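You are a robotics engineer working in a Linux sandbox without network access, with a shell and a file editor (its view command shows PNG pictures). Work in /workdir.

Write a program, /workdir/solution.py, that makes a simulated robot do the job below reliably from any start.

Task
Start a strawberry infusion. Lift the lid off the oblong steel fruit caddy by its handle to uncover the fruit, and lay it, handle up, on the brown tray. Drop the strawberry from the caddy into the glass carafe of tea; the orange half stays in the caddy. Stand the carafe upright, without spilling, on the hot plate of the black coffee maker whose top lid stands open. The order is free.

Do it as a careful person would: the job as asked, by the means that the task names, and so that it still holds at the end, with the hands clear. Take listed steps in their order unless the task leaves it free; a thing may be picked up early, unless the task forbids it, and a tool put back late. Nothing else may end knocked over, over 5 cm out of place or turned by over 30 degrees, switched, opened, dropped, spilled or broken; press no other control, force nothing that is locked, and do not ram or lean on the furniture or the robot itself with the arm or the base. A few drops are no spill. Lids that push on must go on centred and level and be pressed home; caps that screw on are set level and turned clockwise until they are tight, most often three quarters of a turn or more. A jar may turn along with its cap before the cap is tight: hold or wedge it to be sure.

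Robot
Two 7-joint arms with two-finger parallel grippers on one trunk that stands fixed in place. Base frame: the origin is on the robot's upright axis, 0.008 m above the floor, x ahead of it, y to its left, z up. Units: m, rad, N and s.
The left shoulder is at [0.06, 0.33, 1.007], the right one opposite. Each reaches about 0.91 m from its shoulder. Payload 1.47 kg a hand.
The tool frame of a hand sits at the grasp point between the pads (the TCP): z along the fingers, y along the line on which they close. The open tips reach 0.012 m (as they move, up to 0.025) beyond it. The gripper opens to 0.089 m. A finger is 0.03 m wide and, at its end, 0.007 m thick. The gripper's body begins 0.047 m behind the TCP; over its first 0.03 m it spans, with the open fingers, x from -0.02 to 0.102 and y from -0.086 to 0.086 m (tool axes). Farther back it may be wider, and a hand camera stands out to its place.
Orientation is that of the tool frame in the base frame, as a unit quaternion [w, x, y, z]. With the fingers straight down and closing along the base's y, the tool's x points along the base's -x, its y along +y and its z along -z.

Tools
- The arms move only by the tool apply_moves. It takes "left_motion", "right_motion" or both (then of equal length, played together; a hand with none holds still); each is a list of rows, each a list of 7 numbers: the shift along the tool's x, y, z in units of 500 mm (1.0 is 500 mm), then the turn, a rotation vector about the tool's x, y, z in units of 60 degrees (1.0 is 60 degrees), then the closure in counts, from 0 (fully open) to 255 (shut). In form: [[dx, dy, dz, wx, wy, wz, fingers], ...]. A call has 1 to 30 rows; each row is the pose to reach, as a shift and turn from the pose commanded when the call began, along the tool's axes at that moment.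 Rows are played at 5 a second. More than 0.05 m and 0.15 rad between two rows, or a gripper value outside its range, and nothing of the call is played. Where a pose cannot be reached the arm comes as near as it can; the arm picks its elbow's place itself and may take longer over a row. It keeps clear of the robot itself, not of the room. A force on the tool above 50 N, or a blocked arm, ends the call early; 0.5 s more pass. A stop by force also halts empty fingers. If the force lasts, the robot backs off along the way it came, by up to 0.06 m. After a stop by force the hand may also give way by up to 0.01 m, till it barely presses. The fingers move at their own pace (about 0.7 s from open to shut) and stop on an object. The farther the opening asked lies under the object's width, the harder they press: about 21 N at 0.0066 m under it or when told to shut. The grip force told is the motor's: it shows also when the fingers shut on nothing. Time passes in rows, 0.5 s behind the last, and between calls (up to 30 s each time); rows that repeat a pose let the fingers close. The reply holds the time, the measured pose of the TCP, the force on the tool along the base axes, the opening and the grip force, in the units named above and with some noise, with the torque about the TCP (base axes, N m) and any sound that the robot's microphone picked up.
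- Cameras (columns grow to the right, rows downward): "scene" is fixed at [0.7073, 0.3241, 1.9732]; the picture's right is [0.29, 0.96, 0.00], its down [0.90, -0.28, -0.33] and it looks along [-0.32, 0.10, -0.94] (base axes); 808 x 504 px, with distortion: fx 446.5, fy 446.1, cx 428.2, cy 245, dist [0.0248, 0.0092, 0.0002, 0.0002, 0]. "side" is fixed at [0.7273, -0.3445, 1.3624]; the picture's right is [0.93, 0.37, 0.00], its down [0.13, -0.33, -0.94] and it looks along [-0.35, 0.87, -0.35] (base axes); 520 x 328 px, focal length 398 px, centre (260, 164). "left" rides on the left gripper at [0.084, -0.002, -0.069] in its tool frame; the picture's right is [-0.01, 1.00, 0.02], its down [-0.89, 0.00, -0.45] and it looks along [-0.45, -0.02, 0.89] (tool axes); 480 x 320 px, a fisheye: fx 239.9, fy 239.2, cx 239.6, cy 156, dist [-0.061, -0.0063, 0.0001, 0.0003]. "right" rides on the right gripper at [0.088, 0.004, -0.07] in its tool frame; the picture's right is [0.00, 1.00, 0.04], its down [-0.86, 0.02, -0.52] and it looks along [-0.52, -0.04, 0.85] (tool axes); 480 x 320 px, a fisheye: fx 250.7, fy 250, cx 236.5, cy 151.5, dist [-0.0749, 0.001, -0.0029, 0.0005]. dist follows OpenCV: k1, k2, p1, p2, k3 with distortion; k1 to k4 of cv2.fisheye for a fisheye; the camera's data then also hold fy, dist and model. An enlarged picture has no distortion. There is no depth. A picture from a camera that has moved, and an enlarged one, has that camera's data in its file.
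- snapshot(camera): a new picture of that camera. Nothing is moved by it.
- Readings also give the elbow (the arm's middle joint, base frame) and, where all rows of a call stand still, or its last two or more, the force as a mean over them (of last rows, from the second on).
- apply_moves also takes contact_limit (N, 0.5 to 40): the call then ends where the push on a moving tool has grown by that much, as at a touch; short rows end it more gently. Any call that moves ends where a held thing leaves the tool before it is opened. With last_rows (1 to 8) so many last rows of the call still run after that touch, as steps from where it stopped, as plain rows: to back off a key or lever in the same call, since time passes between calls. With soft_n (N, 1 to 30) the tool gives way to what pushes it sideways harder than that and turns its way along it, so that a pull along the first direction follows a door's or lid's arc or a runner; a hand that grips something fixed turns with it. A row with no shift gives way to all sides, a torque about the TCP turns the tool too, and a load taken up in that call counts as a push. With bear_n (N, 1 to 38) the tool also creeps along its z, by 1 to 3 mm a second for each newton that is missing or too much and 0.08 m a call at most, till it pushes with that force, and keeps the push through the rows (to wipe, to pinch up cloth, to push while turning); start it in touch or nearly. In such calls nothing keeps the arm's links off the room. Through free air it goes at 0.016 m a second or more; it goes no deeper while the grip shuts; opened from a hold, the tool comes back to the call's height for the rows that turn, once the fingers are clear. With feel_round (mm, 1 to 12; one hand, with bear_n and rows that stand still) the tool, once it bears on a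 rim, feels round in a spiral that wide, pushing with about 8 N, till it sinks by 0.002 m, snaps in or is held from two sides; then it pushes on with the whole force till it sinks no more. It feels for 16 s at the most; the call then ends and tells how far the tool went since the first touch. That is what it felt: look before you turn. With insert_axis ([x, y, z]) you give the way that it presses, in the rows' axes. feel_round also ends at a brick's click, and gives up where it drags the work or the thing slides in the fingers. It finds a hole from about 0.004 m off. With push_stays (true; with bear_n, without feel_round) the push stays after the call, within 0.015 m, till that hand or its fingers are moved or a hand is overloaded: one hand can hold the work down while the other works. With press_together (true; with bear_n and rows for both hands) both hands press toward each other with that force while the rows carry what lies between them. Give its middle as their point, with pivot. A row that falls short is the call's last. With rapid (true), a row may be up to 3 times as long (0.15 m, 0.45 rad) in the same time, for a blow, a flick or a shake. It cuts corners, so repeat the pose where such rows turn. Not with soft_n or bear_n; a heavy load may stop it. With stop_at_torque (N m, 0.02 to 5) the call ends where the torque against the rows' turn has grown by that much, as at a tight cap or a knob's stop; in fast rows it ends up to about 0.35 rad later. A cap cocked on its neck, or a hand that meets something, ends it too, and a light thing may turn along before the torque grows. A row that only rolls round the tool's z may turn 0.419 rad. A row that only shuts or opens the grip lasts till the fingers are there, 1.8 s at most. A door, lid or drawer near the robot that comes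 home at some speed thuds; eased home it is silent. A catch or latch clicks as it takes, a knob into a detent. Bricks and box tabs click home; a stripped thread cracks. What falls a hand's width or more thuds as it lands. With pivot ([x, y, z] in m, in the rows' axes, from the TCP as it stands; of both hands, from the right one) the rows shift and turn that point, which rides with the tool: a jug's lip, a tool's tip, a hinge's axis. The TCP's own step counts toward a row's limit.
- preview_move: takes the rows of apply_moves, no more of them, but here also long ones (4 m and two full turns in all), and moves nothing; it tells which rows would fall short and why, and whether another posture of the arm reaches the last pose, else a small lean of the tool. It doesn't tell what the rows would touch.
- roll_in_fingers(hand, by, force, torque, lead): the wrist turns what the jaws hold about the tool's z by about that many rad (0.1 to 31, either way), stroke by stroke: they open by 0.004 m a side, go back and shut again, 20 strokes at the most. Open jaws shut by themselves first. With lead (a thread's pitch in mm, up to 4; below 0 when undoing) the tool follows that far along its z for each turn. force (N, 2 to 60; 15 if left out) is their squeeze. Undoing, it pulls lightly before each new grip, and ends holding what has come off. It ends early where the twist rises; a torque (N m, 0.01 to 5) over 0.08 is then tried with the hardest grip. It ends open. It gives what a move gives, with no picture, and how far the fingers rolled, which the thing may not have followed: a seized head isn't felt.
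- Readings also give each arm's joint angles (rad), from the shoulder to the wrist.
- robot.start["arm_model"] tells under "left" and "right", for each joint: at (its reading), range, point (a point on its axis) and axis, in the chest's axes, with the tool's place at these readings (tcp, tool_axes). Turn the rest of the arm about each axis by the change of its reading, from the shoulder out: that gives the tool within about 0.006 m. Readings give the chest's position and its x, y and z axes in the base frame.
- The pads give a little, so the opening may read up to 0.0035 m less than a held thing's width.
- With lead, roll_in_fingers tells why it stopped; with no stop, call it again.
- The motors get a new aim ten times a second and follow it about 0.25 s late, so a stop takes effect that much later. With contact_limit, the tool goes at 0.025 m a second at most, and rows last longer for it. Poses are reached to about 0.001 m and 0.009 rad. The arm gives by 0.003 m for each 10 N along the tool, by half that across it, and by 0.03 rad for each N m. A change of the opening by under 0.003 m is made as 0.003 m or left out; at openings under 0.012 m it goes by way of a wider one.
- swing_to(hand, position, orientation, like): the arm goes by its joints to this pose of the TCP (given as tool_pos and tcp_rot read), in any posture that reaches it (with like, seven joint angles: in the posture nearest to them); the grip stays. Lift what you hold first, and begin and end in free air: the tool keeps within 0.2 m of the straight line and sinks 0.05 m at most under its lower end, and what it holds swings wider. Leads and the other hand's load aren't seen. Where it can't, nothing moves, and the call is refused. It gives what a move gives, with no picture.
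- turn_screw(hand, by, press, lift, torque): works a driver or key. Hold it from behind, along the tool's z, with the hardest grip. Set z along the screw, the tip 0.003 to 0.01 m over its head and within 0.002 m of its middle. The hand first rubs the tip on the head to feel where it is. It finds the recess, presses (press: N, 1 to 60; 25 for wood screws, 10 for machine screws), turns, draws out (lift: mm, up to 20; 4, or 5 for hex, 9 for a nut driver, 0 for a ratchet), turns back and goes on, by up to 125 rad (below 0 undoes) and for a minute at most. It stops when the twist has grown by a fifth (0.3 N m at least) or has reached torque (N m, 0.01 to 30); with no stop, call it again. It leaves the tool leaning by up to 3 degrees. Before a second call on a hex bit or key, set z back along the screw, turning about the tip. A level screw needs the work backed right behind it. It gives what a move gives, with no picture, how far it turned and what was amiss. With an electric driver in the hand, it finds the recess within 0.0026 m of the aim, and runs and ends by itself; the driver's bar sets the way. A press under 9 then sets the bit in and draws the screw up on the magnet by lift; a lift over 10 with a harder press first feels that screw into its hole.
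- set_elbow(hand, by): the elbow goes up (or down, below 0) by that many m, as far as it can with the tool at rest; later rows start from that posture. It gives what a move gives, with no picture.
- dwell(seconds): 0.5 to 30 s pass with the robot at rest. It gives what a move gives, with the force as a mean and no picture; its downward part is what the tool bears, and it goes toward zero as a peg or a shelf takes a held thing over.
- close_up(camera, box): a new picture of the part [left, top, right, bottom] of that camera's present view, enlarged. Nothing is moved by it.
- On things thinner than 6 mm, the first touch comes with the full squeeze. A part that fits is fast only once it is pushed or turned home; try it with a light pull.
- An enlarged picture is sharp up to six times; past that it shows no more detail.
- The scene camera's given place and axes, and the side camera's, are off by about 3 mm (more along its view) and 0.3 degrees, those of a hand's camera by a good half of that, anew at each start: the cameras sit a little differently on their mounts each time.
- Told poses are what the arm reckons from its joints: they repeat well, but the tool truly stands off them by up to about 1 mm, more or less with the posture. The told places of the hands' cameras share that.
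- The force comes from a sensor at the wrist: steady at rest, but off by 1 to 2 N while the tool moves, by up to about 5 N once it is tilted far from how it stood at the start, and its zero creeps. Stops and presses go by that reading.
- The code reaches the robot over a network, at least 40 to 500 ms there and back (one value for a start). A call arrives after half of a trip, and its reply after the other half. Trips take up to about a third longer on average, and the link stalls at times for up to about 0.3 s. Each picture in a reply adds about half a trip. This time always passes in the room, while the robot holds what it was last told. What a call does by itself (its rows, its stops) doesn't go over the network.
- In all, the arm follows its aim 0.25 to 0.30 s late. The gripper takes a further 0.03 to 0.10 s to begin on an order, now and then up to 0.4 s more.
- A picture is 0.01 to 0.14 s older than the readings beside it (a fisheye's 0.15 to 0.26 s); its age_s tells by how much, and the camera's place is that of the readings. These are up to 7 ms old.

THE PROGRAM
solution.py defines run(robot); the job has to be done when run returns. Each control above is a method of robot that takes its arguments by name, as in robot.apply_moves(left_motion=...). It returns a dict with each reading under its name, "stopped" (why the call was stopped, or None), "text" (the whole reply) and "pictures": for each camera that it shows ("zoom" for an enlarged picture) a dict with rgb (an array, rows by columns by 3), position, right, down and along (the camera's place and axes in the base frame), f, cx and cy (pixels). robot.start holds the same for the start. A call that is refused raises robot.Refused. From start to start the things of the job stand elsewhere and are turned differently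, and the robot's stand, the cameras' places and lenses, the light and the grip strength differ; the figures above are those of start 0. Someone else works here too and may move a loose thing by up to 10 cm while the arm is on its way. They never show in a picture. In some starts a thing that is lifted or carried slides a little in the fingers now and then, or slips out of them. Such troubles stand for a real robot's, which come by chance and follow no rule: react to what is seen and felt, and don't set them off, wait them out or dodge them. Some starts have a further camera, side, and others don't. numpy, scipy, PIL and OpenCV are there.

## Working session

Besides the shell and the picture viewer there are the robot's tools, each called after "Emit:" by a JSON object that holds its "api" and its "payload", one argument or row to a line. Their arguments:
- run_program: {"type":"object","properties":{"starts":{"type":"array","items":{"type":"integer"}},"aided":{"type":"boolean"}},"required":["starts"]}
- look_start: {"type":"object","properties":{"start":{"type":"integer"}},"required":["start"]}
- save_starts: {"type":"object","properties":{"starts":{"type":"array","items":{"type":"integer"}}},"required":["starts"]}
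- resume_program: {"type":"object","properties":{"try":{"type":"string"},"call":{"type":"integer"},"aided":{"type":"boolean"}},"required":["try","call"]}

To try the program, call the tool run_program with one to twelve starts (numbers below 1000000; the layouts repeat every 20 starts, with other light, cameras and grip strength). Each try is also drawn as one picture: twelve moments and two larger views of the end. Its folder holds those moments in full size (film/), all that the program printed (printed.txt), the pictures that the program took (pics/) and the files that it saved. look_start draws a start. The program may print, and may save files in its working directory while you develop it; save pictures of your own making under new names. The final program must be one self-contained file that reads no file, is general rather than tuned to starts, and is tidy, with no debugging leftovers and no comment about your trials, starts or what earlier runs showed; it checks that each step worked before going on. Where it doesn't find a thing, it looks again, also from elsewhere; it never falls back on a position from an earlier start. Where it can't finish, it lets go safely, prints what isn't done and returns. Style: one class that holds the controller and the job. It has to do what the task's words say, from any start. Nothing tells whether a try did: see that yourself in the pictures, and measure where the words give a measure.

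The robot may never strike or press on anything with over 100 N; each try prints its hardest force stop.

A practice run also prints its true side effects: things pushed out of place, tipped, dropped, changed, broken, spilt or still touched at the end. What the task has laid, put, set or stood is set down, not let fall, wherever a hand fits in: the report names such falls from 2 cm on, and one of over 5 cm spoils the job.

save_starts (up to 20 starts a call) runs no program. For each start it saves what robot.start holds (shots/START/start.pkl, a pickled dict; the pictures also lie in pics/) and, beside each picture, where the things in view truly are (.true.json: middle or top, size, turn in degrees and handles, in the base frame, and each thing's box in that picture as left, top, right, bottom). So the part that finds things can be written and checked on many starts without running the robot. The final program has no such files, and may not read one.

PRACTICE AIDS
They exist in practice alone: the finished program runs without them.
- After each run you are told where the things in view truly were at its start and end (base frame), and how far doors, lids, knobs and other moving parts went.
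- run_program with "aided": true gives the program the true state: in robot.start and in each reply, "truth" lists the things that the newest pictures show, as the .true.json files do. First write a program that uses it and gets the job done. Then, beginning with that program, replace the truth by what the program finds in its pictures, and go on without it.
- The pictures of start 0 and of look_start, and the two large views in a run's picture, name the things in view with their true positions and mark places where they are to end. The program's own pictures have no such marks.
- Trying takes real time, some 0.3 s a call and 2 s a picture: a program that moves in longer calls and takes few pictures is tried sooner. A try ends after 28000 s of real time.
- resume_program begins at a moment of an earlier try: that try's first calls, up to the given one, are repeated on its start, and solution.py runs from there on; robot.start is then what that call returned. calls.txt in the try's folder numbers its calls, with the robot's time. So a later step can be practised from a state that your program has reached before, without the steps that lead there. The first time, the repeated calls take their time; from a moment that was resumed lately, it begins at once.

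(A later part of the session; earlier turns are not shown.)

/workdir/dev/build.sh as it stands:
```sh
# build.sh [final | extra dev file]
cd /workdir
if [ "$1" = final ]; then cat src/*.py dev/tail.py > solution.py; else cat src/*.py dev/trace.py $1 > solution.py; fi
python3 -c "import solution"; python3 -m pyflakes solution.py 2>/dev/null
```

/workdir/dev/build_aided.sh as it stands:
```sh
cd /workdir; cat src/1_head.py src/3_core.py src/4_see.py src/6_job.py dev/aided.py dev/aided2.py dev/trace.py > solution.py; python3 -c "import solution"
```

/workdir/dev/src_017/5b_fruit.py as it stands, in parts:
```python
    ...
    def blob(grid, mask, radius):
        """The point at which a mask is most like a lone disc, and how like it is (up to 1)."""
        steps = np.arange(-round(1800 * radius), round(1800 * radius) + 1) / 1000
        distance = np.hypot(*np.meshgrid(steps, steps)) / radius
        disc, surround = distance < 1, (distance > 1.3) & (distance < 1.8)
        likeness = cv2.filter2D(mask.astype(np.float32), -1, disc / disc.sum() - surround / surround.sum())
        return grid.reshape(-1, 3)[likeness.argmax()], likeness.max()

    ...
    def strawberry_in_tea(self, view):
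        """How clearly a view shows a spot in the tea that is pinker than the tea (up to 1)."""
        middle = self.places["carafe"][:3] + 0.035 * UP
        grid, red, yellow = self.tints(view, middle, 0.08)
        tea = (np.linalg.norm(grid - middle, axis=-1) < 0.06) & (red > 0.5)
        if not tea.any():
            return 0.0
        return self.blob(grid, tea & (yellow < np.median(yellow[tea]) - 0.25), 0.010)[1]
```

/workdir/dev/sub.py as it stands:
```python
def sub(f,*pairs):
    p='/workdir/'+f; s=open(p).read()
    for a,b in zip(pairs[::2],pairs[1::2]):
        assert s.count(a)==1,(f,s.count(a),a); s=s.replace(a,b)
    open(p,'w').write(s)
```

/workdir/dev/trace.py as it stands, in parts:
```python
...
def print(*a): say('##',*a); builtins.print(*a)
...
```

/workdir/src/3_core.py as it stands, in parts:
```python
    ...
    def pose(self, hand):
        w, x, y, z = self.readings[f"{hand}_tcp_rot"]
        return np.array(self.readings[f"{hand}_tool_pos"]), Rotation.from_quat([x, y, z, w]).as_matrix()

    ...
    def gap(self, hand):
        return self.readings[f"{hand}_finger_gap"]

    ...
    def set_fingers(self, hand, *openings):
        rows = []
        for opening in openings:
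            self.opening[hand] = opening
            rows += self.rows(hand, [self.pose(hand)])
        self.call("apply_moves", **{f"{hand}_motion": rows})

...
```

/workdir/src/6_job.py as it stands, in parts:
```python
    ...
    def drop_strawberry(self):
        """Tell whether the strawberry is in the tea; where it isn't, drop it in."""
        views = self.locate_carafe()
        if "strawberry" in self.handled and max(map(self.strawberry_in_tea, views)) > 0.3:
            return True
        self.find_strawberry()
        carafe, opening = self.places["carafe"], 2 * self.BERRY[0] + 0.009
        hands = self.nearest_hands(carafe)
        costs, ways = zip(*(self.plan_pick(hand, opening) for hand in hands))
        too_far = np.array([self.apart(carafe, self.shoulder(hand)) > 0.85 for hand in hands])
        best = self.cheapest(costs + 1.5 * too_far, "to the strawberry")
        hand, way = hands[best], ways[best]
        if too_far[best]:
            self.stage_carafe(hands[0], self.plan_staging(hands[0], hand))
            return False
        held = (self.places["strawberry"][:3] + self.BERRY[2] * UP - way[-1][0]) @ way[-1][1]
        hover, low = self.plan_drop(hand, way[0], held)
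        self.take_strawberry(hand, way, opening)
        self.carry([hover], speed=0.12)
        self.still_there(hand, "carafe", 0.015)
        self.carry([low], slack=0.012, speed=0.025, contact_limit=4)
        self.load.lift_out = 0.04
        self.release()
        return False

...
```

```bash
cd /workdir/dev; python3 - <<'E'
from sub import sub
sub('src/5b_fruit.py','''        return self.blob(grid, tea & (yellow < np.median(yellow[tea]) - 0.25), 0.010)[1]''','''        amber = yellow + 0.3 * red
        return self.blob(grid, tea & (amber < np.median(amber[tea]) - 0.2), 0.010)[1]''')
sub('src/6_job.py',"views)) > 0.3:","views)) > 0.35:")
E
cat > x3.py <<'E'
class Dev(Dev):
    def carry(s,way,*a,**k):
        s.did=getattr(s,'did',set()); l=s.load; rg=np.random.default_rng(int(s.readings['time_s']*10))
        part=None
        if l.kind not in s.did:
            if l.kind=='lid' and len(way)>8: n=rg.integers(1,8); part=way[:n]
            if l.kind=='strawberry' and k.get('speed')==.12:
                n=rg.uniform(.1,.85); p,R=s.pose(l.hand); part=[(p+n*(way[0][0]-p),R)]
            if l.kind=='carafe' and k.get('speed')==.07: n=2; part=way[:n]
        if part:
            s.did.add(l.kind); super().carry(part,*a,**k); o=s.opening[l.hand]; print('test drop',l.kind,n)
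            s.set_fingers(l.hand,s.gap(l.hand)+.005); s.set_fingers(l.hand,o); way=part[-1:]
        super().carry(way,*a,**k)
E
sh build.sh dev/x3.py
```

```text
(no output)
```

Emit:
{"api": "run_program", "payload": {
  "starts": [21,25,28,36],
  "aided": true
}}

```text
start 21: the program ran to its end; ended at 471 s after 276 calls; force stops 0; side effects: none; picture: runs/032_start21/film.png
truly, at the start (base frame, m): pan lid middle [0.619, -0.144, 0.979], turned -11.0 degrees; serving tray middle [0.888, -0.211, 0.871], turned 86.0 degrees; coffee carafe middle [0.687, 0.288, 0.929], turned 58.0 degrees; front coffee maker hot plate top [0.901, 0.201, 0.896], turned -103.0 degrees; food pan middle [0.612, -0.133, 0.912], turned -13.0 degrees
truly, at the end (base frame, m): pan lid middle [0.887, -0.207, 0.889], turned -5.0 degrees; serving tray middle [0.888, -0.211, 0.871], turned 86.0 degrees; strawberry middle [0.929, 0.215, 0.917], turned -87.0 degrees; coffee carafe middle [0.881, 0.186, 0.963], turned 36.0 degrees; front coffee maker hot plate top [0.901, 0.201, 0.896], turned -103.0 degrees
truly, parts that move: middle coffee maker lid turns from 0 (shut) to 100 (open) degrees: -0 at the start, -0 to -0 on the way, -0 at the end; middle coffee maker switch turns from 0 (shut) to 44 (open) degrees: -0 at the start, -0 to -0 on the way, -0 at the end; front coffee maker switch turns from 0 (shut) to 44 (open) degrees: -0 at the start, -0 to -0 on the way, -0 at the end; front coffee maker lid turns from 0 (shut) to 100 (open) degrees: 100 at the start, 100 to 100 on the way, 100 at the end; microwave door turns from 0 (shut) to 95 (open) degrees: 0 at the start, 0 to 0 on the way, 0 at the end; microwave counter left sliding door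 slides from 0 (shut) to 354 (open) mm: 0 at the start, 0 to 0 on the way, 0 at the end
test drop lid 1
Trouble: the lid slipped out of the fingers.
test drop strawberry 0.34217573287502906
Trouble: the strawberry slipped out of the fingers.
test drop carafe 2
The infusion is started.

start 25: the program ran to its end; ended at 395 s after 260 calls; force stops 0; side effects: none; picture: runs/032_start25/film.png
truly, at the start (base frame, m): pan lid middle [0.534, 0.397, 0.977], turned 43.0 degrees; serving tray middle [0.745, 0.599, 0.87], turned 138.0 degrees; coffee carafe middle [0.151, 0.711, 0.927], turned -3.0 degrees; front coffee maker hot plate top [0.432, 0.845, 0.894], turned -51.0 degrees
truly, at the end (base frame, m): pan lid middle [0.734, 0.637, 0.887], turned 48.0 degrees; serving tray middle [0.745, 0.599, 0.87], turned 138.0 degrees; strawberry middle [0.461, 0.861, 0.916], turned -177.0 degrees; coffee carafe middle [0.421, 0.821, 0.961], turned 66.0 degrees; front coffee maker hot plate top [0.432, 0.845, 0.894], turned -51.0 degrees
truly, parts that move: front coffee maker switch turns from 0 (shut) to 44 (open) degrees: -0 at the start, -0 to -0 on the way, -0 at the end; middle coffee maker switch turns from 0 (shut) to 44 (open) degrees: -0 at the start, -0 to -0 on the way, -0 at the end; middle coffee maker lid turns from 0 (shut) to 100 (open) degrees: -0 at the start, -0 to -0 on the way, -0 at the end; front coffee maker lid turns from 0 (shut) to 100 (open) degrees: 100 at the start, 100 to 100 on the way, 100 at the end; microwave door turns from 0 (shut) to 95 (open) degrees: 0 at the start, 0 to 0 on the way, 0 at the end; microwave counter left sliding door slides from 0 (shut) to 354 (open) mm: 0 at the start, 0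 to 0 on the way, 0 at the end; back coffee maker switch turns from 0 (shut) to 44 (open) degrees: -0 at the start, -0 to -0 on the way, -0 at the end
test drop lid 3
Trouble: the lid slipped out of the fingers.
test drop strawberry 0.2606146770830743
Trouble: the strawberry slipped out of the fingers.
test drop carafe 2
The infusion is started.

start 28: the program ran to its end; ended at 540 s after 275 calls; force stops 0; side effects: none; picture: runs/032_start28/film.png
truly, at the start (base frame, m): pan lid middle [0.617, -0.174, 0.968], turned 7.0 degrees; serving tray middle [0.922, -0.191, 0.86], turned 90.0 degrees; coffee carafe middle [0.65, 0.226, 0.918], turned -77.0 degrees; front coffee maker hot plate top [0.889, 0.205, 0.885], turned -101.0 degrees; food pan middle [0.62, -0.167, 0.901], turned 11.0 degrees
truly, at the end (base frame, m): pan lid middle [0.879, -0.198, 0.878], turned 0.0 degrees; serving tray middle [0.922, -0.191, 0.86], turned 90.0 degrees; strawberry middle [0.916, 0.176, 0.907], turned 83.0 degrees; coffee carafe middle [0.875, 0.225, 0.952], turned -54.0 degrees; front coffee maker hot plate top [0.889, 0.205, 0.885], turned -101.0 degrees
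truly, parts that move: front coffee maker switch turns from 0 (shut) to 44 (open) degrees: -0 at the start, -0 to -0 on the way, -0 at the end; middle coffee maker lid turns from 0 (shut) to 100 (open) degrees: -0 at the start, -0 to -0 on the way, -0 at the end; middle coffee maker switch turns from 0 (shut) to 44 (open) degrees: -0 at the start, -0 to -0 on the way, -0 at the end; front coffee maker lid turns from 0 (shut) to 100 (open) degrees: 100 at the start, 100 to 100 on the way, 100 at the end; microwave door turns from 0 (shut) to 95 (open) degrees: 0 at the start, 0 to 0 on the way, 0 at the end; microwave counter left sliding door slides from 0 (shut) to 354 (open) mm: 0 at the start, 0 to 0 on the way, 0 at the end; coffee counter right sliding door slides from 0 (shut) to 369 (open) mm: 0 at the start, 0 to 0 on the way, 0 at the end
test drop lid 4
Trouble: the lid slipped out of the fingers.
test drop strawberry 0.5701068855413213
Trouble: the strawberry slipped out of the fingers.
test drop carafe 2
The infusion is started.

start 36: the program ran to its end; ended at 137 s after 87 calls; force stops 0; side effects: brewer1 was pushed out of place; picture: runs/032_start36/film.png
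truly, at the start (base frame, m): pan lid middle [0.506, 0.394, 0.967], turned 58.0 degrees; serving tray middle [0.736, 0.612, 0.859], turned 135.0 degrees; coffee carafe middle [0.09, 0.721, 0.918], turned 25.0 degrees; front coffee maker hot plate top [0.404, 0.837, 0.884], turned -49.0 degrees
truly, at the end (base frame, m): pan lid middle [0.737, 0.608, 0.877], turned 44.0 degrees; serving tray middle [0.737, 0.613, 0.859], turned 135.0 degrees; strawberry middle [0.465, 0.412, 0.869], turned 65.0 degrees; coffee carafe middle [0.09, 0.721, 0.918], turned 25.0 degrees; front coffee maker hot plate top [0.495, 0.801, 0.884], turned -19.0 degrees; food pan middle [0.508, 0.387, 0.9], turned 59.0 degrees; front coffee maker middle [0.512, 0.849, 0.994], turned -19.0 degrees; orange half middle [0.576, 0.347, 0.872], turned 59.0 degrees; front coffee maker lid middle [0.557, 0.984, 1.278], turned to 93.1 degrees (shut 0.0, open 100.0)
truly, parts that move: middle coffee maker lid turns from 0 (shut) to 100 (open) degrees: -0 at the start, -0 to -0 on the way, -0 at the end; middle coffee maker switch turns from 0 (shut) to 44 (open) degrees: -0 at the start, -0 to -0 on the way, -0 at the end; front coffee maker switch turns from 0 (shut) to 44 (open) degrees: -0 at the start, -0 to -0 on the way, -0 at the end; front coffee maker lid turns from 0 (shut) to 100 (open) degrees: 100 at the start, 93.1 to 100 on the way, 93.1 at the end; microwave door turns from 0 (shut) to 95 (open) degrees: 0 at the start, 0 to 0 on the way, 0 at the end
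test drop lid 3
Trouble: the lid slipped out of the fingers.
CRASH Traceback (most recent call last):
  File "solution.py", line 1267, in run
    try: d.run()
         ~~~~~^^
  File "solution.py", line 1199, in run
    undone = [name for name, step in steps.items() if not (surveyed and self.achieve(*step))]
                                                                        ~~~~~~~~~~~~^^^^^^^
  File "solution.py", line 1186, in achieve
    if step():
       ~~~~^^
  File "solution.py", line 943, in lay_lid
    self.locate("lid")
    ~~~~~~~~~~~^^^^^^^
  File "solution.py", line 734, in locate
    views = self.look(guess[:3] + height * UP, *optics, maker[3] if at_maker else None)
  File "solution.py", line 490, in look
    self.go_to(hand, *pose, self.OPEN)
    ~~~~~~~~~~^^^^^^^^^^^^^^^^^^^^^^^^
  File "solution.py", line 398, in go_to
    if not self.travel(hand, pos, rot):
           ~~~~~~~~~~~^^^^^^^^^^^^^^^^
  File "solution.py", line 378, in travel
    and self.swing(hand, entry, rot, last)
        ~~~~~~~~~~^^^^^^^^^^^^^^^^^^^^^^^^
  File "solution.py", line 350, in swing
    reply = self.call("swing_to", hand=hand, position=pos.tolist(),
                      orientation=[w, x, y, z], like=joints.tolist())
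  File "solution.py", line 1232, in call
    s.upd(r); h=kw.get('hand') or ('left' if 'left_motion' in kw else 'right')
    ~~~~~^^^
  File "solution.py", line 1227, in upd
    say('## MOVED',s.readings['time_s'],t['name'],(1000*np.subtract(t['centre'],o['centre'])).round(),t['yaw']-o['yaw'],'hands',[round(float(np.linalg.norm(s.pose(h)[0]-o['centre'])),2) for h in s.HANDS])
                                                                                                      ~^^^^^^^
KeyError: 'yaw'
```

```bash
cd /workdir; ls runs | tail; cat runs/032_start36/trace.txt | cut -c1-220 | tail -80; ls runs/032_start36
```

```text
031_start51
031_start54
031_start58
031_start63
031_start65
031_start67
032_start21
032_start25
032_start28
032_start36
  .68.3 apply l 1 [0.573 0.446 1.008] F [0.1, -0.3, -0.3] gap 0.026 0.0 q [-0.06  0.01 -0.1   1.98 -0.18  0.95 -0.87] 
  .70.1 apply l 6 [0.562 0.435 1.062] F [0.0, -0.5, -0.3] gap 0.026 0.2 q [-0.05 -0.06 -0.09  1.9  -0.18  1.09 -0.87] 
## Trouble: the lid slipped out of the fingers.
  .73.4 swing l 0 [-0.123  0.567  1.257] F [0.1, 0.2, -0.1] gap 0.026 0.2 q [-2.14 -0.38 -0.06  1.55 -0.02  1.98  0.02] dq 0.08
fit tray scene [0.736 0.607 0.851 0.777 0.   ] score 0.65 err [-4.9 -2.9  0.8 -0.5]
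plan to look closely 2.19 12
  .77.6 swing l 0 [0.499 0.483 1.166] F [0.2, -1.0, -0.4] gap 0.026 0.0 q [-0.46 -0.35 -0.02  1.99  0.36  1.11 -0.32] dq 0.02
  .78.8 apply l 1 [0.499 0.483 1.166] F [0.3, -1.0, -0.4] gap 0.0888 0.2 q [-0.46 -0.35 -0.02  1.99  0.36  1.11 -0.32] 
  .81.9 swing l 0 [0.484 0.378 1.15 ] F [0.2, -1.7, -0.3] gap 0.0888 0.1 q [ 0.04 -0.6   0.01  2.32 -0.51  0.89  0.47] dq 0.01
fit lid close [ 0.622  0.51   0.978  1.028 -0.108] score 0.38 err [-12.6   1.8 120.9   0.9]
fit lid close [0.628 0.519 0.866 1.003 0.054] score 0.82 err [-1.6  1.6  8.9 -0.5]
fit lid close [0.628 0.519 0.866 1.003 0.055] score 0.82 err [-1.6  1.6  9.1 -0.5]
fit lid close [0.628 0.519 0.866 1.003 0.054] score 0.82 err [-1.6  1.6  9.  -0.5]
plan to look closely 2.24 10
  .88.8 swing l 0 [0.562 0.525 1.088] F [0.1, -1.2, -0.3] gap 0.0888 0.1 q [-0.37 -0.11 -0.02  1.96  0.07  0.88  0.46] dq 0.02
  .92.7 swing l 0 [0.559 0.421 1.061] F [0.1, -1.7, -0.6] gap 0.0888 0.1 q [ 0.04 -0.19 -0.    2.18 -0.84  0.89  1.35] dq 0.01
fit lid close [0.55  0.441 0.979 1.038 0.018] score 0.41 err [-109.7   25.6  122.     1.5]
fit lid close [0.628 0.52  0.865 1.005 0.058] score 0.78 err [-0.7  1.7  8.5 -0.4]
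fit lid close [0.628 0.52  0.865 1.005 0.058] score 0.78 err [-0.7  1.7  8.4 -0.4]
fit lid close [0.628 0.52  0.865 1.005 0.058] score 0.78 err [-0.7  1.7  8.5 -0.4]
plan to take the lid to the tray 0.35 37
  .99.4 apply l 1 [0.559 0.421 1.061] F [0.4, -1.7, -0.5] gap 0.0264 0.0 q [ 0.04 -0.2  -0.    2.18 -0.84  0.89  1.35] 
  .101.4 swing l 0 [0.598 0.506 0.986] F [0.2, -0.5, -0.3] gap 0.0264 0.1 q [-0.26  0.22 -0.02  1.74 -0.11  1.07  2.34] dq 0.02
  .102.6 apply l 2 [0.624 0.514 0.957] F [0.3, 0.0, -0.4] gap 0.0264 0.1 q [-0.26  0.34 -0.02  1.67 -0.11  1.03  2.34] 
fit lid near [0.628 0.52  0.865 0.998 0.058] score 0.58 err [-1.1  1.1  8.5 -0.8]
  .109.0 apply l 14 [0.629 0.52  0.902] F [0.1, -0.1, -0.2] gap 0.0264 0.1 q [-0.27  0.41 -0.03  1.72 -0.1   0.9   2.34] 
feel 0.0000
  .111.4 apply l 1 [0.629 0.521 0.903] F [0.2, -0.1, 0.3] gap 0.0076 27.8 q [-0.27  0.41 -0.03  1.72 -0.1   0.9   2.34] 
carry from lid gap 0.0076 grip 27.8 tcp [ 0.3  0.6 44.8] tilt 4 z 8 off [ -38. -387.]
  .114.2 apply l 11 [0.636 0.51  1.008] F [0.1, -0.5, -2.4] gap 0.0076 27.8 q [-0.25  0.29 -0.02  1.61 -0.11  1.06  2.12] 
carry from lid gap 0.0076 grip 27.8 tcp [-4.3  0.8 56.3] tilt 11 z 102 off [ -35. -400.]
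  .118.2 apply l 16 [0.734 0.607 0.916] F [0.2, -0.4, -2.3] gap 0.0076 27.2 q [-0.36  0.86 -0.02  0.98 -0.08  1.11  2.01] 
set_down lid gap 0.0076 grip 27.2 tcp [-4.   1.1 56. ] tilt 11 z 10 off [ 102. -391.]
sag 2.2 lid gap 0.0076 grip 27.4 tcp [-4.2  1.  55.8] tilt 11 z 10 off [ 102. -391.]
  .122.7 apply l 16 [0.735 0.608 0.895] F [0.7, -0.2, 0.2] gap 0.0076 28.0 q [-0.36  0.87 -0.02  1.02 -0.08  1.06  2.01] 
  STOP stopped in row 14 (left hand): the force on the tool changed by as much as 
sag -0.2 lid gap 0.0076 grip 27.5 tcp [-1.9  1.2 38.5] tilt 1 z 7 off [ 101. -391.]
release lid gap 0.0076 grip 27.5 tcp [-1.9  1.2 38.5] tilt 1 z 7 off [ 101. -391.]
  .124.9 apply l 1 [0.735 0.608 0.895] F [0.5, -0.5, 0.1] gap 0.0256 0.1 q [-0.36  0.87 -0.02  1.02 -0.08  1.06  2.01] 
  .126.8 apply l 6 [0.727 0.599 0.95 ] F [0.1, -0.6, -0.4] gap 0.0256 0.0 q [-0.34  0.8  -0.03  0.99 -0.07  1.16  2.01] 
  .129.3 apply l 8 [0.583 0.54  1.104] F [0.0, -0.5, -0.8] gap 0.0256 0.0 q [-0.31  0.14 -0.04  1.54 -0.09  1.28  2.01] 
  .132.5 swing l 0 [-0.123  0.568  1.257] F [0.1, 0.0, -0.2] gap 0.0256 0.0 q [-2.15 -0.38 -0.05  1.55 -0.02  1.97  0.02] dq 0.08
fit tray scene [0.735 0.607 0.851 0.778 0.   ] score 0.79 err [-5.2 -2.9  0.8 -0.4]
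plan to look closely 2.30 10
## CRASH Traceback (most recent call last):
  File "solution.py", line 1267, in run
    try: d.run()
         ~~~~~^^
  File "solution.py", line 1199, in run
    undone = [name for name, step in steps.items() if not (surveyed and self.achieve(*step))]
                                                                        ~~~~~~~~~~~~^^^^^^^
  File "solution.py", line 1186, in achieve
    if step():
       ~~~~^^
  File "solution.py", line 943, in lay_lid
    self.locate("lid")
    ~~~~~~~~~~~^^^^^^^
  File "solution.py", line 734, in locate
    views = self.look(guess[:3] + height * UP, *optics, maker[3] if at_maker else None)
  File "solution.py", line 490, in look
    self.go_to(hand, *pose, self.OPEN)
    ~~~~~~~~~~^^^^^^^^^^^^^^^^^^^^^^^^
  File "solution.py", line 398, in go_to
    if not self.travel(hand, pos, rot):
           ~~~~~~~~~~~^^^^^^^^^^^^^^^^
  File "solution.py", line 378, in travel
    and self.swing(hand, entry, rot, last)
        ~~~~~~~~~~^^^^^^^^^^^^^^^^^^^^^^^^
  File "solution.py", line 350, in swing
    reply = self.call("swing_to", hand=hand, position=pos.tolist(),
                      orientation=[w, x, y, z], like=joints.tolist())
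  File "solution.py", line 1232, in call
    s.upd(r); h=kw.get('hand') or ('left' if 'left_motion' in kw else 'right')
    ~~~~~^^^
  File "solution.py", line 1227, in upd
    say('## MOVED',s.readings['time_s'],t['name'],(1000*np.subtract(t['centre'],o['centre'])).round(),t['yaw']-o['yaw'],'hands',[round(float(np.linalg.norm(s.pose(h)[0]-o['centre'])),2) for h in s.HANDS])
                                                                                                      ~^^^^^^^
KeyError: 'yaw'

cpu 25.095143988
calls.txt
film
film.png
log.pkl
pics
printed.txt
solution.py
trace.txt
```

```bash
cd /workdir; wc -l src/*; cat src/1_head.py src/3_core.py
```

```text
   71 src/1_head.py
  334 src/3_core.py
   90 src/4_see.py
  138 src/5_fit.py
   58 src/5b_fruit.py
  111 src/5c_find.py
  401 src/6_job.py
 1203 total
"""Start a strawberry infusion with a two-armed robot.

The caddy's lid is laid on the tray, the strawberry is dropped into the carafe,
and the carafe is stood on the hot plate of the coffee maker with the open top.

Lengths are in metres and angles in radians, in the base frame.  The place of a
thing is (x, y, z of its foot, yaw, tilt).  A pose of a tool is a position and a
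rotation matrix, and a way is a list of poses; most helpers take whole batches.
"""
import itertools
from types import SimpleNamespace

import cv2
import numpy as np
from scipy.spatial.transform import Rotation

X, Y, UP = np.eye(3)
DEG = np.pi / 180


class Infusion:
    """The controller of both arms and the job that they do."""

    HANDS = {"left": 1, "right": -1}
    OPEN = 0.0889                # widest opening of the fingers
    WORKTOP = 0.86               # height at which the counter is first looked for
    APPROACH = 0.055             # length of the straight way in to a handle
    LIFT = 0.018                 # of the carafe over the counter while it is carried
    PLATE_HEIGHT = 0.034         # hot plate over the foot of its coffee maker
    CADDY_HEIGHT = 0.100
    CADDY_FLOOR = 0.004
    TRAY_FLOOR = 0.008
    LID_HALF = np.array([0.0885, 0.158])
    TRAY_HALF = np.array([0.150, 0.210])
    LID_BAR = 0.0315             # middle of the lid's handle over the lid's foot
    RIM_HEIGHT = 0.134           # of the carafe
    RIM_RADIUS = 0.0495
    HANDLE_BAR = np.array([0.072, 0, 0.1215])    # middle of the level top of the carafe's handle
    BERRY = np.array([0.0195, 0.017, 0.0145])    # half the strawberry's length, width and height
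    PINCH = 0.0286               # opening at which the fingers hold the strawberry with about 6 N

    # What the hands keep clear of, as upright prisms in each thing's own frame:
    # (middle x, half x, half y, corner radius, foot, top, flare, wall if hollow).
    MAKER_SOLIDS = [(0, .080, .074, .025, 0, .034, 0, 0), (-.088, .012, .010, 0, 0, .025, 0, 0),
                    (0, .017, .017, .017, .174, .258, .58, 0), (0, .066, .066, .066, .258, .29, 0, 0),
                    (.135, .063, .062, .010, 0, .290, 0, 0)]
    SOLIDS = {
        "maker": MAKER_SOLIDS + [(.22, .04, .075, 0, .28, .57, 0, 0)],
        "shut maker": MAKER_SOLIDS + [(.046, .14, .075, .03, .28, .315, 0, 0)],
        "carafe": [(0, .043, .043, .043, 0, .100, 0, .022), (0, .043, .043, .043, 0, .134, 0, .009),
                   (.083, .033, .007, .007, .033, .128, 0, 0)],
        "caddy": [(0, .066, .129, .020, 0, .100, .06, .020)],
        "lid": [(0, .0885, .158, 0, 0, .006, 0, 0), (0, .004, .048, .004, 0, .037, 0, 0)],
        "tray": [(0, .150, .210, .030, 0, .018, 0, 0)],
        "orange": [(0, .037, .037, .037, 0, .036, -.4, 0)],
        "out of view": [(0, .240, .250, 0, 0, .300, 0, 0)],
    }

    # The heights over the counter and the tilts at which a thing may rest.
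    RESTS = {"carafe": [(0, 0), (PLATE_HEIGHT, 0)],
             "lid": [(CADDY_HEIGHT, 0), (TRAY_FLOOR, 0), (.055, 36 * DEG), (.055, -36 * DEG)]}

    # The least scores of a fit that count: in a view from afar, and in a close look.
    SCORES = {"maker": (.70, .60), "tray": (.56, .56), "lid": (.55, .54), "caddy": (.15, .30),
              "carafe": (.42, .42), "strawberry": (.40, .55)}

    # Close looks: height and radius of what is looked at, camera distance, and pitches to try.
    LOOKS = {"maker": (.12, .20, .38, (45, 35, 55)), "plate": (.09, .16, .32, (50, 40, 60)),
             "lid": (.02, .20, .30, (10, 25, 40, 55)), "caddy": (.05, .20, .30, (0, 10, 20)),
             "carafe": (.11, .14, .27, (5, 15, 30)), "strawberry": (.01, .18, .28, (0, 15, 30, 45))}

    def __init__(self, robot):
        self.robot = robot
        self.readings = dict(robot.start)
        self.arms = robot.start["arm_model"]
        self.chest = np.array(robot.start["chest position"])
        self.cameras = robot.start["pictures"]
        self.mounts = {hand: self.in_tool_frame(hand, self.cameras[hand]) for hand in self.HANDS}
        self.opening = dict.fromkeys(self.HANDS, self.OPEN)
        self.resting = set()
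        self.random = np.random.default_rng(0)
        self.outlines = self.draw_outlines()
        self.camera_shifts = {camera: np.zeros(3) for camera in self.cameras}
        self.finger_views = {hand: [] for hand in self.HANDS}
        self.counter = self.WORKTOP
        self.places = {}
        self.fixtures = []
        self.doubted = {}
        self.handled = set()
        self.load = None
        scene = self.cameras["scene"]
        self.middle = scene["position"] + scene["along"] * (
            (self.counter - scene["position"][2]) / scene["along"][2])

    # ------------------------------------------------------------------ geometry

    @staticmethod
    def heading(angle):
        return np.stack([np.cos(angle), np.sin(angle), np.zeros(np.shape(angle))], -1)

    @staticmethod
    def wrap(angle, period=2 * np.pi):
        return (angle + period / 2) % period - period / 2

    @staticmethod
    def unit(vector):
        return vector / (np.linalg.norm(vector, axis=-1, keepdims=True) + 1e-12)

    @staticmethod
    def turn(axis, angle):
        """Rotation matrices about one axis."""
        cross = np.cross(np.eye(3), axis / np.linalg.norm(axis))
        angle = np.asarray(angle, float)[..., None, None]
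        return np.eye(3) + np.sin(angle) * cross + (1 - np.cos(angle)) * (cross @ cross)

    @staticmethod
    def choices(*options):
        """Every combination of the options, as one array for each of them."""
        return np.array(list(itertools.product(*options)), float).T

    def aim(self, yaw, lean=0.0, toward=0.0):
        """Fingers down with the camera at `yaw`, then leaning to point toward a bearing."""
        return (self.turn(UP, toward) @ self.turn(Y, -np.asarray(lean))
                @ self.turn(UP, yaw - toward) @ np.diag([1.0, -1.0, -1.0]))

    @staticmethod
    def apart(one, other):
        """Level distance between points or places."""
        return np.linalg.norm(one[..., :2] - other[..., :2], axis=-1)

    def axes(self, places):
        return self.turn(UP, places[..., 3]) @ self.turn(Y, places[..., 4])

    def to_world(self, places, points):
        """Rows of points in a thing's own frame, as they lie at each of its places."""
        return places[..., None, :3] + np.asarray(points) @ self.axes(places).swapaxes(-1, -2)

    def to_local(self, place, points):
        return (points - place[:3]) @ self.axes(place)

    def beside(self, place, x, y):
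        return np.r_[self.to_world(place, [(x, y, 0)])[0], place[3:]]

    def shoulder(self, hand):
        return self.chest + self.arms[hand]["point"][0]

    def bearing(self, hand, point):
        offset = point[..., :3] - self.shoulder(hand)
        return np.arctan2(offset[..., 1], offset[..., 0])

    def nearest_hands(self, point):
        return sorted(self.HANDS, key=lambda hand: self.apart(point, self.shoulder(hand)))

    # ------------------------------------------------------------------ planning

    def chain(self, hand, joints):
        """Tool positions, tool axes, joint points and joint axes for rows of joint angles."""
        arm = self.arms[hand]
        rot = np.tile(np.eye(3), (len(joints), 1, 1))
        shift = self.chest
        points, axes = [], []
        for angle, zero, point, axis in zip(joints.T, arm["at"], arm["point"], arm["axis"]):
            points.append(rot @ point + shift)
            axes.append(rot @ axis)
            rot = rot @ self.turn(np.array(axis), angle - zero)
            shift = points[-1] - rot @ point
        return (rot @ arm["tcp"] + shift, rot @ np.transpose(arm["tool_axes"]),
                np.stack(points, 1), np.stack(axes, 1))

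    def posture(self, hand, pos, rot):
        """Elbow-up joint angles for tool poses, and their strain (over 1: out of reach)."""
        joints = np.tile([0, 0.2, 0, 1.0, 0, 1.2, 0], (len(pos), 1))
        joints[:, 0] = self.arms[hand]["axis"][0][2] * self.bearing(hand, pos - 0.25 * rot[..., 2])
        joints[:, 3] -= 0.6 * rot[:, 2, 2]
        for joint, tool_axis in ((4, 2), (6, 0)):
            _, now, _, axes = self.chain(hand, joints)
            have, want = (np.cross(axes[:, joint], frame[..., tool_axis]) for frame in (now, rot))
            joints[:, joint] = np.arctan2((np.cross(have, want) * axes[:, joint]).sum(1), (have * want).sum(1))
        free = [0, 1, 3, 4, 5, 6]
        for _ in range(20):
            tcp, now, points, axes = self.chain(hand, joints)
            twist = Rotation.from_matrix(rot @ now.swapaxes(1, 2)).as_rotvec()
            error = np.hstack([pos - tcp, 0.3 * twist])
            rates = np.concatenate([np.cross(axes, tcp[:, None] - points), 0.3 * axes], 2)[:, free]
            step = np.linalg.solve(rates @ rates.swapaxes(1, 2) + 1e-4 * np.eye(6),
                                   rates @ error[..., None])[..., 0]
            joints[:, free] += step / np.maximum(1, np.abs(step).max(1, keepdims=True) / 0.4)
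        joints[:, 6] = self.wrap(joints[:, 6])
        strain = 1e3 * np.linalg.norm(error, axis=1)
        for joint, easy, limit in ((0, 2.4, 2.9), (0, -2.4, -2.9), (1, -1.3, -1.9), (3, 1.0, 0.6),
                                   (3, 2.55, 2.92), (4, 1.6, 2.9), (4, -1.6, -2.9), (5, 0.6, 0.22),
                                   (5, 2.5, 2.9), (6, 2.55, 2.92), (6, -2.55, -2.92)):
            strain = np.maximum(strain, (joints[:, joint] - easy) / (limit - easy))
        return joints, strain

    def hand_points(self, hand, opening):
        """Points on the outside of a hand, in its tool frame."""
        half, tip = opening / 2, self.finger_reach(opening)
        knuckle = np.array([.007, np.interp(opening, [0, .054, .089], [.052, .075, .086]),
                            np.interp(opening, [0, .054, .089], [-.038, -.052, -.066])])
        joint = np.array([.014, half + .020, tip - .046])
        corners = [(.016, half, tip), (.016, half + .007, tip), (.011, half + .014, tip - .009),
                   (.016, half + .011, tip - .022), (.016, half + .014, tip - .036),
                   joint, (joint + knuckle) / 2, knuckle, knuckle - (0, .004, .014)]
        for back in (.047, .058, .069, .08, .10, .125, .15, .19):
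            depth = np.interp(back, [.047, .15], [.026, .039])
            width = np.interp(back, [.047, .06, .11, .15], [.046, .051, .050, .043])
            corners += [(depth, 0.4 * width, -back), (0.7 * depth, width, -back)]
        body = np.array(corners)[:, None] * [(1, 1, 1), (1, -1, 1), (-1, 1, 1), (-1, -1, 1)]
        lens = self.mounts[hand]["position"]
        extras = np.array([(-.058, 0, -.079), (-.043, 0, -.079), (-.058, 0, -.098), (-.058, 0, -.118),
                           *np.linspace((.032, 0, -.048), lens + (.009, 0, .006), 6),
                           lens + (.018, 0, .004), lens + (.024, 0, -.013), lens + (.004, 0, -.027)])
        return np.vstack([body.reshape(-1, 3), extras + .018 * Y, extras, extras - .018 * Y])

    @staticmethod
    def finger_reach(opening):
        """How far the fingertips stand beyond the tool's grasp point."""
        return np.interp(opening, [0, .02, .04, .054, .07, .089], [.0243, .025, .024, .022, .0185, .012])

    def clearance(self, points, ignore=()):
        """Distance from points to the counter or to the nearest thing that is known."""
        nearest = points[..., 2] - self.counter + ("counter" in ignore)
        for kind, place in [*self.places.items(), *self.fixtures]:
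            if kind in ignore or kind not in self.SOLIDS:
                continue
            x, y, z = np.moveaxis(self.to_local(place, points).astype(np.float32), -1, 0)
            for middle, half_x, half_y, radius, foot, top, flare, wall in self.SOLIDS[kind]:
                dx, dy = np.abs(x - middle) - half_x + radius, np.abs(y) - half_y + radius
                side = (np.hypot(np.maximum(dx, 0), np.maximum(dy, 0)) - radius
                        + np.minimum(np.maximum(dx, dy), 0) - flare * (np.clip(z, foot, top) - foot))
                if wall:
                    side = np.abs(side - wall / 2) - wall / 2
                nearest = np.minimum(nearest, np.maximum(side, np.maximum(foot - z, z - top)))
        return nearest

    def arm_clearance(self, hand, joints, opening, ignore=()):
        """Distance from the hand and the arm to the room, for rows of joint angles."""
        pos, rot, points, _ = self.chain(hand, joints)
        shell = pos[:, None] + self.hand_points(hand, opening) @ rot.swapaxes(1, 2)
        elbow, wrist = points[:, 3], points[:, 5]
        links = np.stack([pos - 0.247 * rot[..., 2]]
                         + [wrist + part * (elbow - wrist) for part in np.linspace(0, 1, 5)], 1)
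        return np.minimum(self.clearance(shell, ignore).min(1),
                          self.clearance(links, ignore).min(1) - 0.055)

    def effort(self, hand, pos, rot, opening, margin, ignore=()):
        """Cost of ways given as (way, step) arrays of poses; infinite where one won't do."""
        ways, steps = pos.shape[:2]
        rot = np.broadcast_to(rot, (ways, steps, 3, 3))
        joints, strain = self.posture(hand, pos.reshape(-1, 3), rot.reshape(-1, 3, 3))
        joints, strain = joints.reshape(ways, steps, 7), strain.reshape(ways, steps).max(1)
        able = (strain <= 1) & (np.abs(np.diff(joints, axis=1)) < 2.5).all((1, 2))
        cost = np.full(ways, np.inf)
        if able.any():
            room = self.arm_clearance(hand, joints[able].reshape(-1, 7), opening, ignore)
            room = room.reshape(-1, steps).min(1)
            travel = np.abs(joints[able, 0] - self.joints(hand)).max(1)
            travel += np.abs(np.diff(joints[able], axis=1)).max(2).sum(1)
            cost[able] = np.where(room < margin, np.inf, strain[able] ** 2 + 0.04 * travel
                                  + (margin / np.maximum(room, margin)) ** 2)
        return cost

    @staticmethod
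    def cheapest(cost, what):
        if not np.isfinite(cost).any():
            raise RuntimeError(f"there is no clear way {what}")
        return np.argmin(cost)

    # ------------------------------------------------------------------ moving

    def call(self, control, **arguments):
        reply = getattr(self.robot, control)(**arguments)
        self.readings.update(reply)
        return reply

    def pose(self, hand):
        w, x, y, z = self.readings[f"{hand}_tcp_rot"]
        return np.array(self.readings[f"{hand}_tool_pos"]), Rotation.from_quat([x, y, z, w]).as_matrix()

    def joints(self, hand):
        return np.array(self.readings[f"{hand}_joint angles"])

    def gap(self, hand):
        return self.readings[f"{hand}_finger_gap"]

    def grip_force(self, hand):
        return self.readings[f"{hand}_gripper_force"]

    def steady_force(self, hand):
        return np.array(self.call("dwell", seconds=0.6)[f"{hand}_contact_force"])

    def rows(self, hand, poses):
        """Poses as rows of a move that begins at the hand's present pose."""
        start, axes = self.pose(hand)
        closure = int(np.clip(round(255 * (1 - self.opening[hand] / self.OPEN)), 0, 255))
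        rows, last = [], np.zeros(3)
        for pos, rot in poses:
            twist = Rotation.from_matrix(axes.T @ rot).as_rotvec()
            other = twist - 2 * np.pi * self.unit(twist)
            last = twist if np.linalg.norm(twist - last) <= np.linalg.norm(other - last) else other
            rows.append([*((pos - start) @ axes / 0.5).tolist(), *(last / (60 * DEG)).tolist(), closure])
        return rows

    def in_reach(self, hand, poses):
        reply = self.robot.preview_move(**{f"{hand}_motion": self.rows(hand, poses)})
        return "fall short" not in reply["text"]

    def move(self, hand, way, speed=0.15, spin=0.6, **limits):
        """Go along straight lines through the poses; tell whether the last one was reached."""
        pos, rot = self.pose(hand)
        steps = []
        for goal, goal_rot in way:
            twist = Rotation.from_matrix(rot.T @ goal_rot).as_rotvec()
            seconds = max(np.linalg.norm(goal - pos) / speed, np.linalg.norm(twist) / spin)
            for part in np.linspace(0, 1, int(5 * seconds) + 2)[1:]:
                steps.append((pos + part * (goal - pos),
                              rot @ Rotation.from_rotvec(part * twist).as_matrix()))
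            pos, rot = goal, goal_rot
        self.resting.discard(hand)
        for first in range(0, len(steps), 30):
            batch = steps[first:first + 30]
            reply = self.call("apply_moves", **{f"{hand}_motion": self.rows(hand, batch)}, **limits)
            pos, rot = self.pose(hand)
            askew = Rotation.from_matrix(rot.T @ batch[-1][1]).magnitude() > (0.07 if self.load else 0.028)
            if reply["stopped"] or askew or np.linalg.norm(pos - batch[-1][0]) > 0.012:
                return False
        return True

    def set_fingers(self, hand, *openings):
        rows = []
        for opening in openings:
            self.opening[hand] = opening
            rows += self.rows(hand, [self.pose(hand)])
        self.call("apply_moves", **{f"{hand}_motion": rows})

    def feel_to(self, hand, pos, rot, speed=0.02):
        """Go slowly to a pose or to the first touch; tell how far the hand fell short."""
        free = self.steady_force(hand)
        for _ in range(4):
            if self.move(hand, [(pos, rot)], speed=speed, contact_limit=3.5):
                return 0.0
            if np.linalg.norm(self.steady_force(hand) - free) > 1.5:
                break
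        return np.linalg.norm(pos - self.pose(hand)[0])

    def swing(self, hand, pos, rot, joints):
        x, y, z, w = Rotation.from_matrix(rot).as_quat().tolist()
        try:
            reply = self.call("swing_to", hand=hand, position=pos.tolist(),
                              orientation=[w, x, y, z], like=joints.tolist())
        except self.robot.Refused:
            return False
        self.resting.discard(hand)
        return not reply["stopped"]

    def stand_offs(self, hand, pos, rot):
        """Places with free air round the hand that a straight line joins to a pose."""
        inward = -self.heading(self.bearing(hand, pos))
        shifts = [0 * UP] + [size * way for size in (0.04, 0.08, 0.14, 0.22) for way in
                             (-rot[:, 2], UP, self.unit(UP + inward), inward)]
        lines = pos + np.linspace(0, 1, 6)[:, None] * np.array(shifts)[:, None]
        joints, strain = self.posture(hand, lines.reshape(-1, 3), np.tile(rot, (lines.size // 3, 1, 1)))
        room = self.arm_clearance(hand, joints, self.opening[hand]).reshape(-1, 6)
        fine = (strain[5::6] <= 1) & (room.min(1) >= min(room[0, 0], 0.02) - 0.002) & (room[:, 5] > 0.02)
        return list(zip(lines[fine, 5], joints[5::6][fine]))

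    def travel(self, hand, pos, rot):
        """Take a hand through free air to a pose, ending in the elbow-up posture."""
        start, axes = self.pose(hand)
        exits = [(start, self.joints(hand))] + [
            choice for choice in self.stand_offs(hand, start, axes) if (choice[0] != start).any()]
        routes = sorted(itertools.product(exits, self.stand_offs(hand, pos, rot)), key=lambda route:
                        np.linalg.norm(route[0][0] - start) + np.linalg.norm(route[1][0] - pos))
        for (out, first), (entry, last) in routes:
            if self.arm_clearance(hand, np.linspace(first, last, 25), self.opening[hand]).min() > 0.02:
                return ((np.allclose(out, start) or self.move(hand, [(out, axes)]))
                        and self.swing(hand, entry, rot, last)
                        and (np.allclose(entry, pos) or self.move(hand, [(pos, rot)])))
        return False

    def rest(self, hand):
        """Put an arm out of the way of the work, the other arm and the scene camera."""
        if hand in self.resting:
            return
        poses = []
        for aside in (90 * DEG, 35 * DEG):
            angle = self.bearing(hand, self.middle) + self.HANDS[hand] * aside
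            poses.append((self.shoulder(hand) + 0.3 * self.heading(angle) + 0.25 * UP, self.aim(angle)))
        if self.travel(hand, *poses[0]) or (self.travel(hand, *poses[1]) and self.travel(hand, *poses[0])):
            self.resting.add(hand)

    def go_to(self, hand, pos, rot, opening=None):
        """Bring a hand to the work, with the other arm out of its way."""
        self.rest("left" if hand == "right" else "right")
        if opening is not None and opening < self.opening[hand]:
            self.set_fingers(hand, opening)
        if not self.travel(hand, pos, rot):
            angle = self.bearing(hand, pos)
            halfway = self.shoulder(hand) + 0.33 * self.heading(angle) + 0.25 * UP
            if not (self.travel(hand, halfway, self.aim(angle)) and self.travel(hand, pos, rot)):
                raise RuntimeError(f"the {hand} arm cannot get to the work")
        if opening is not None and opening > self.opening[hand]:
            self.set_fingers(hand, opening)
```

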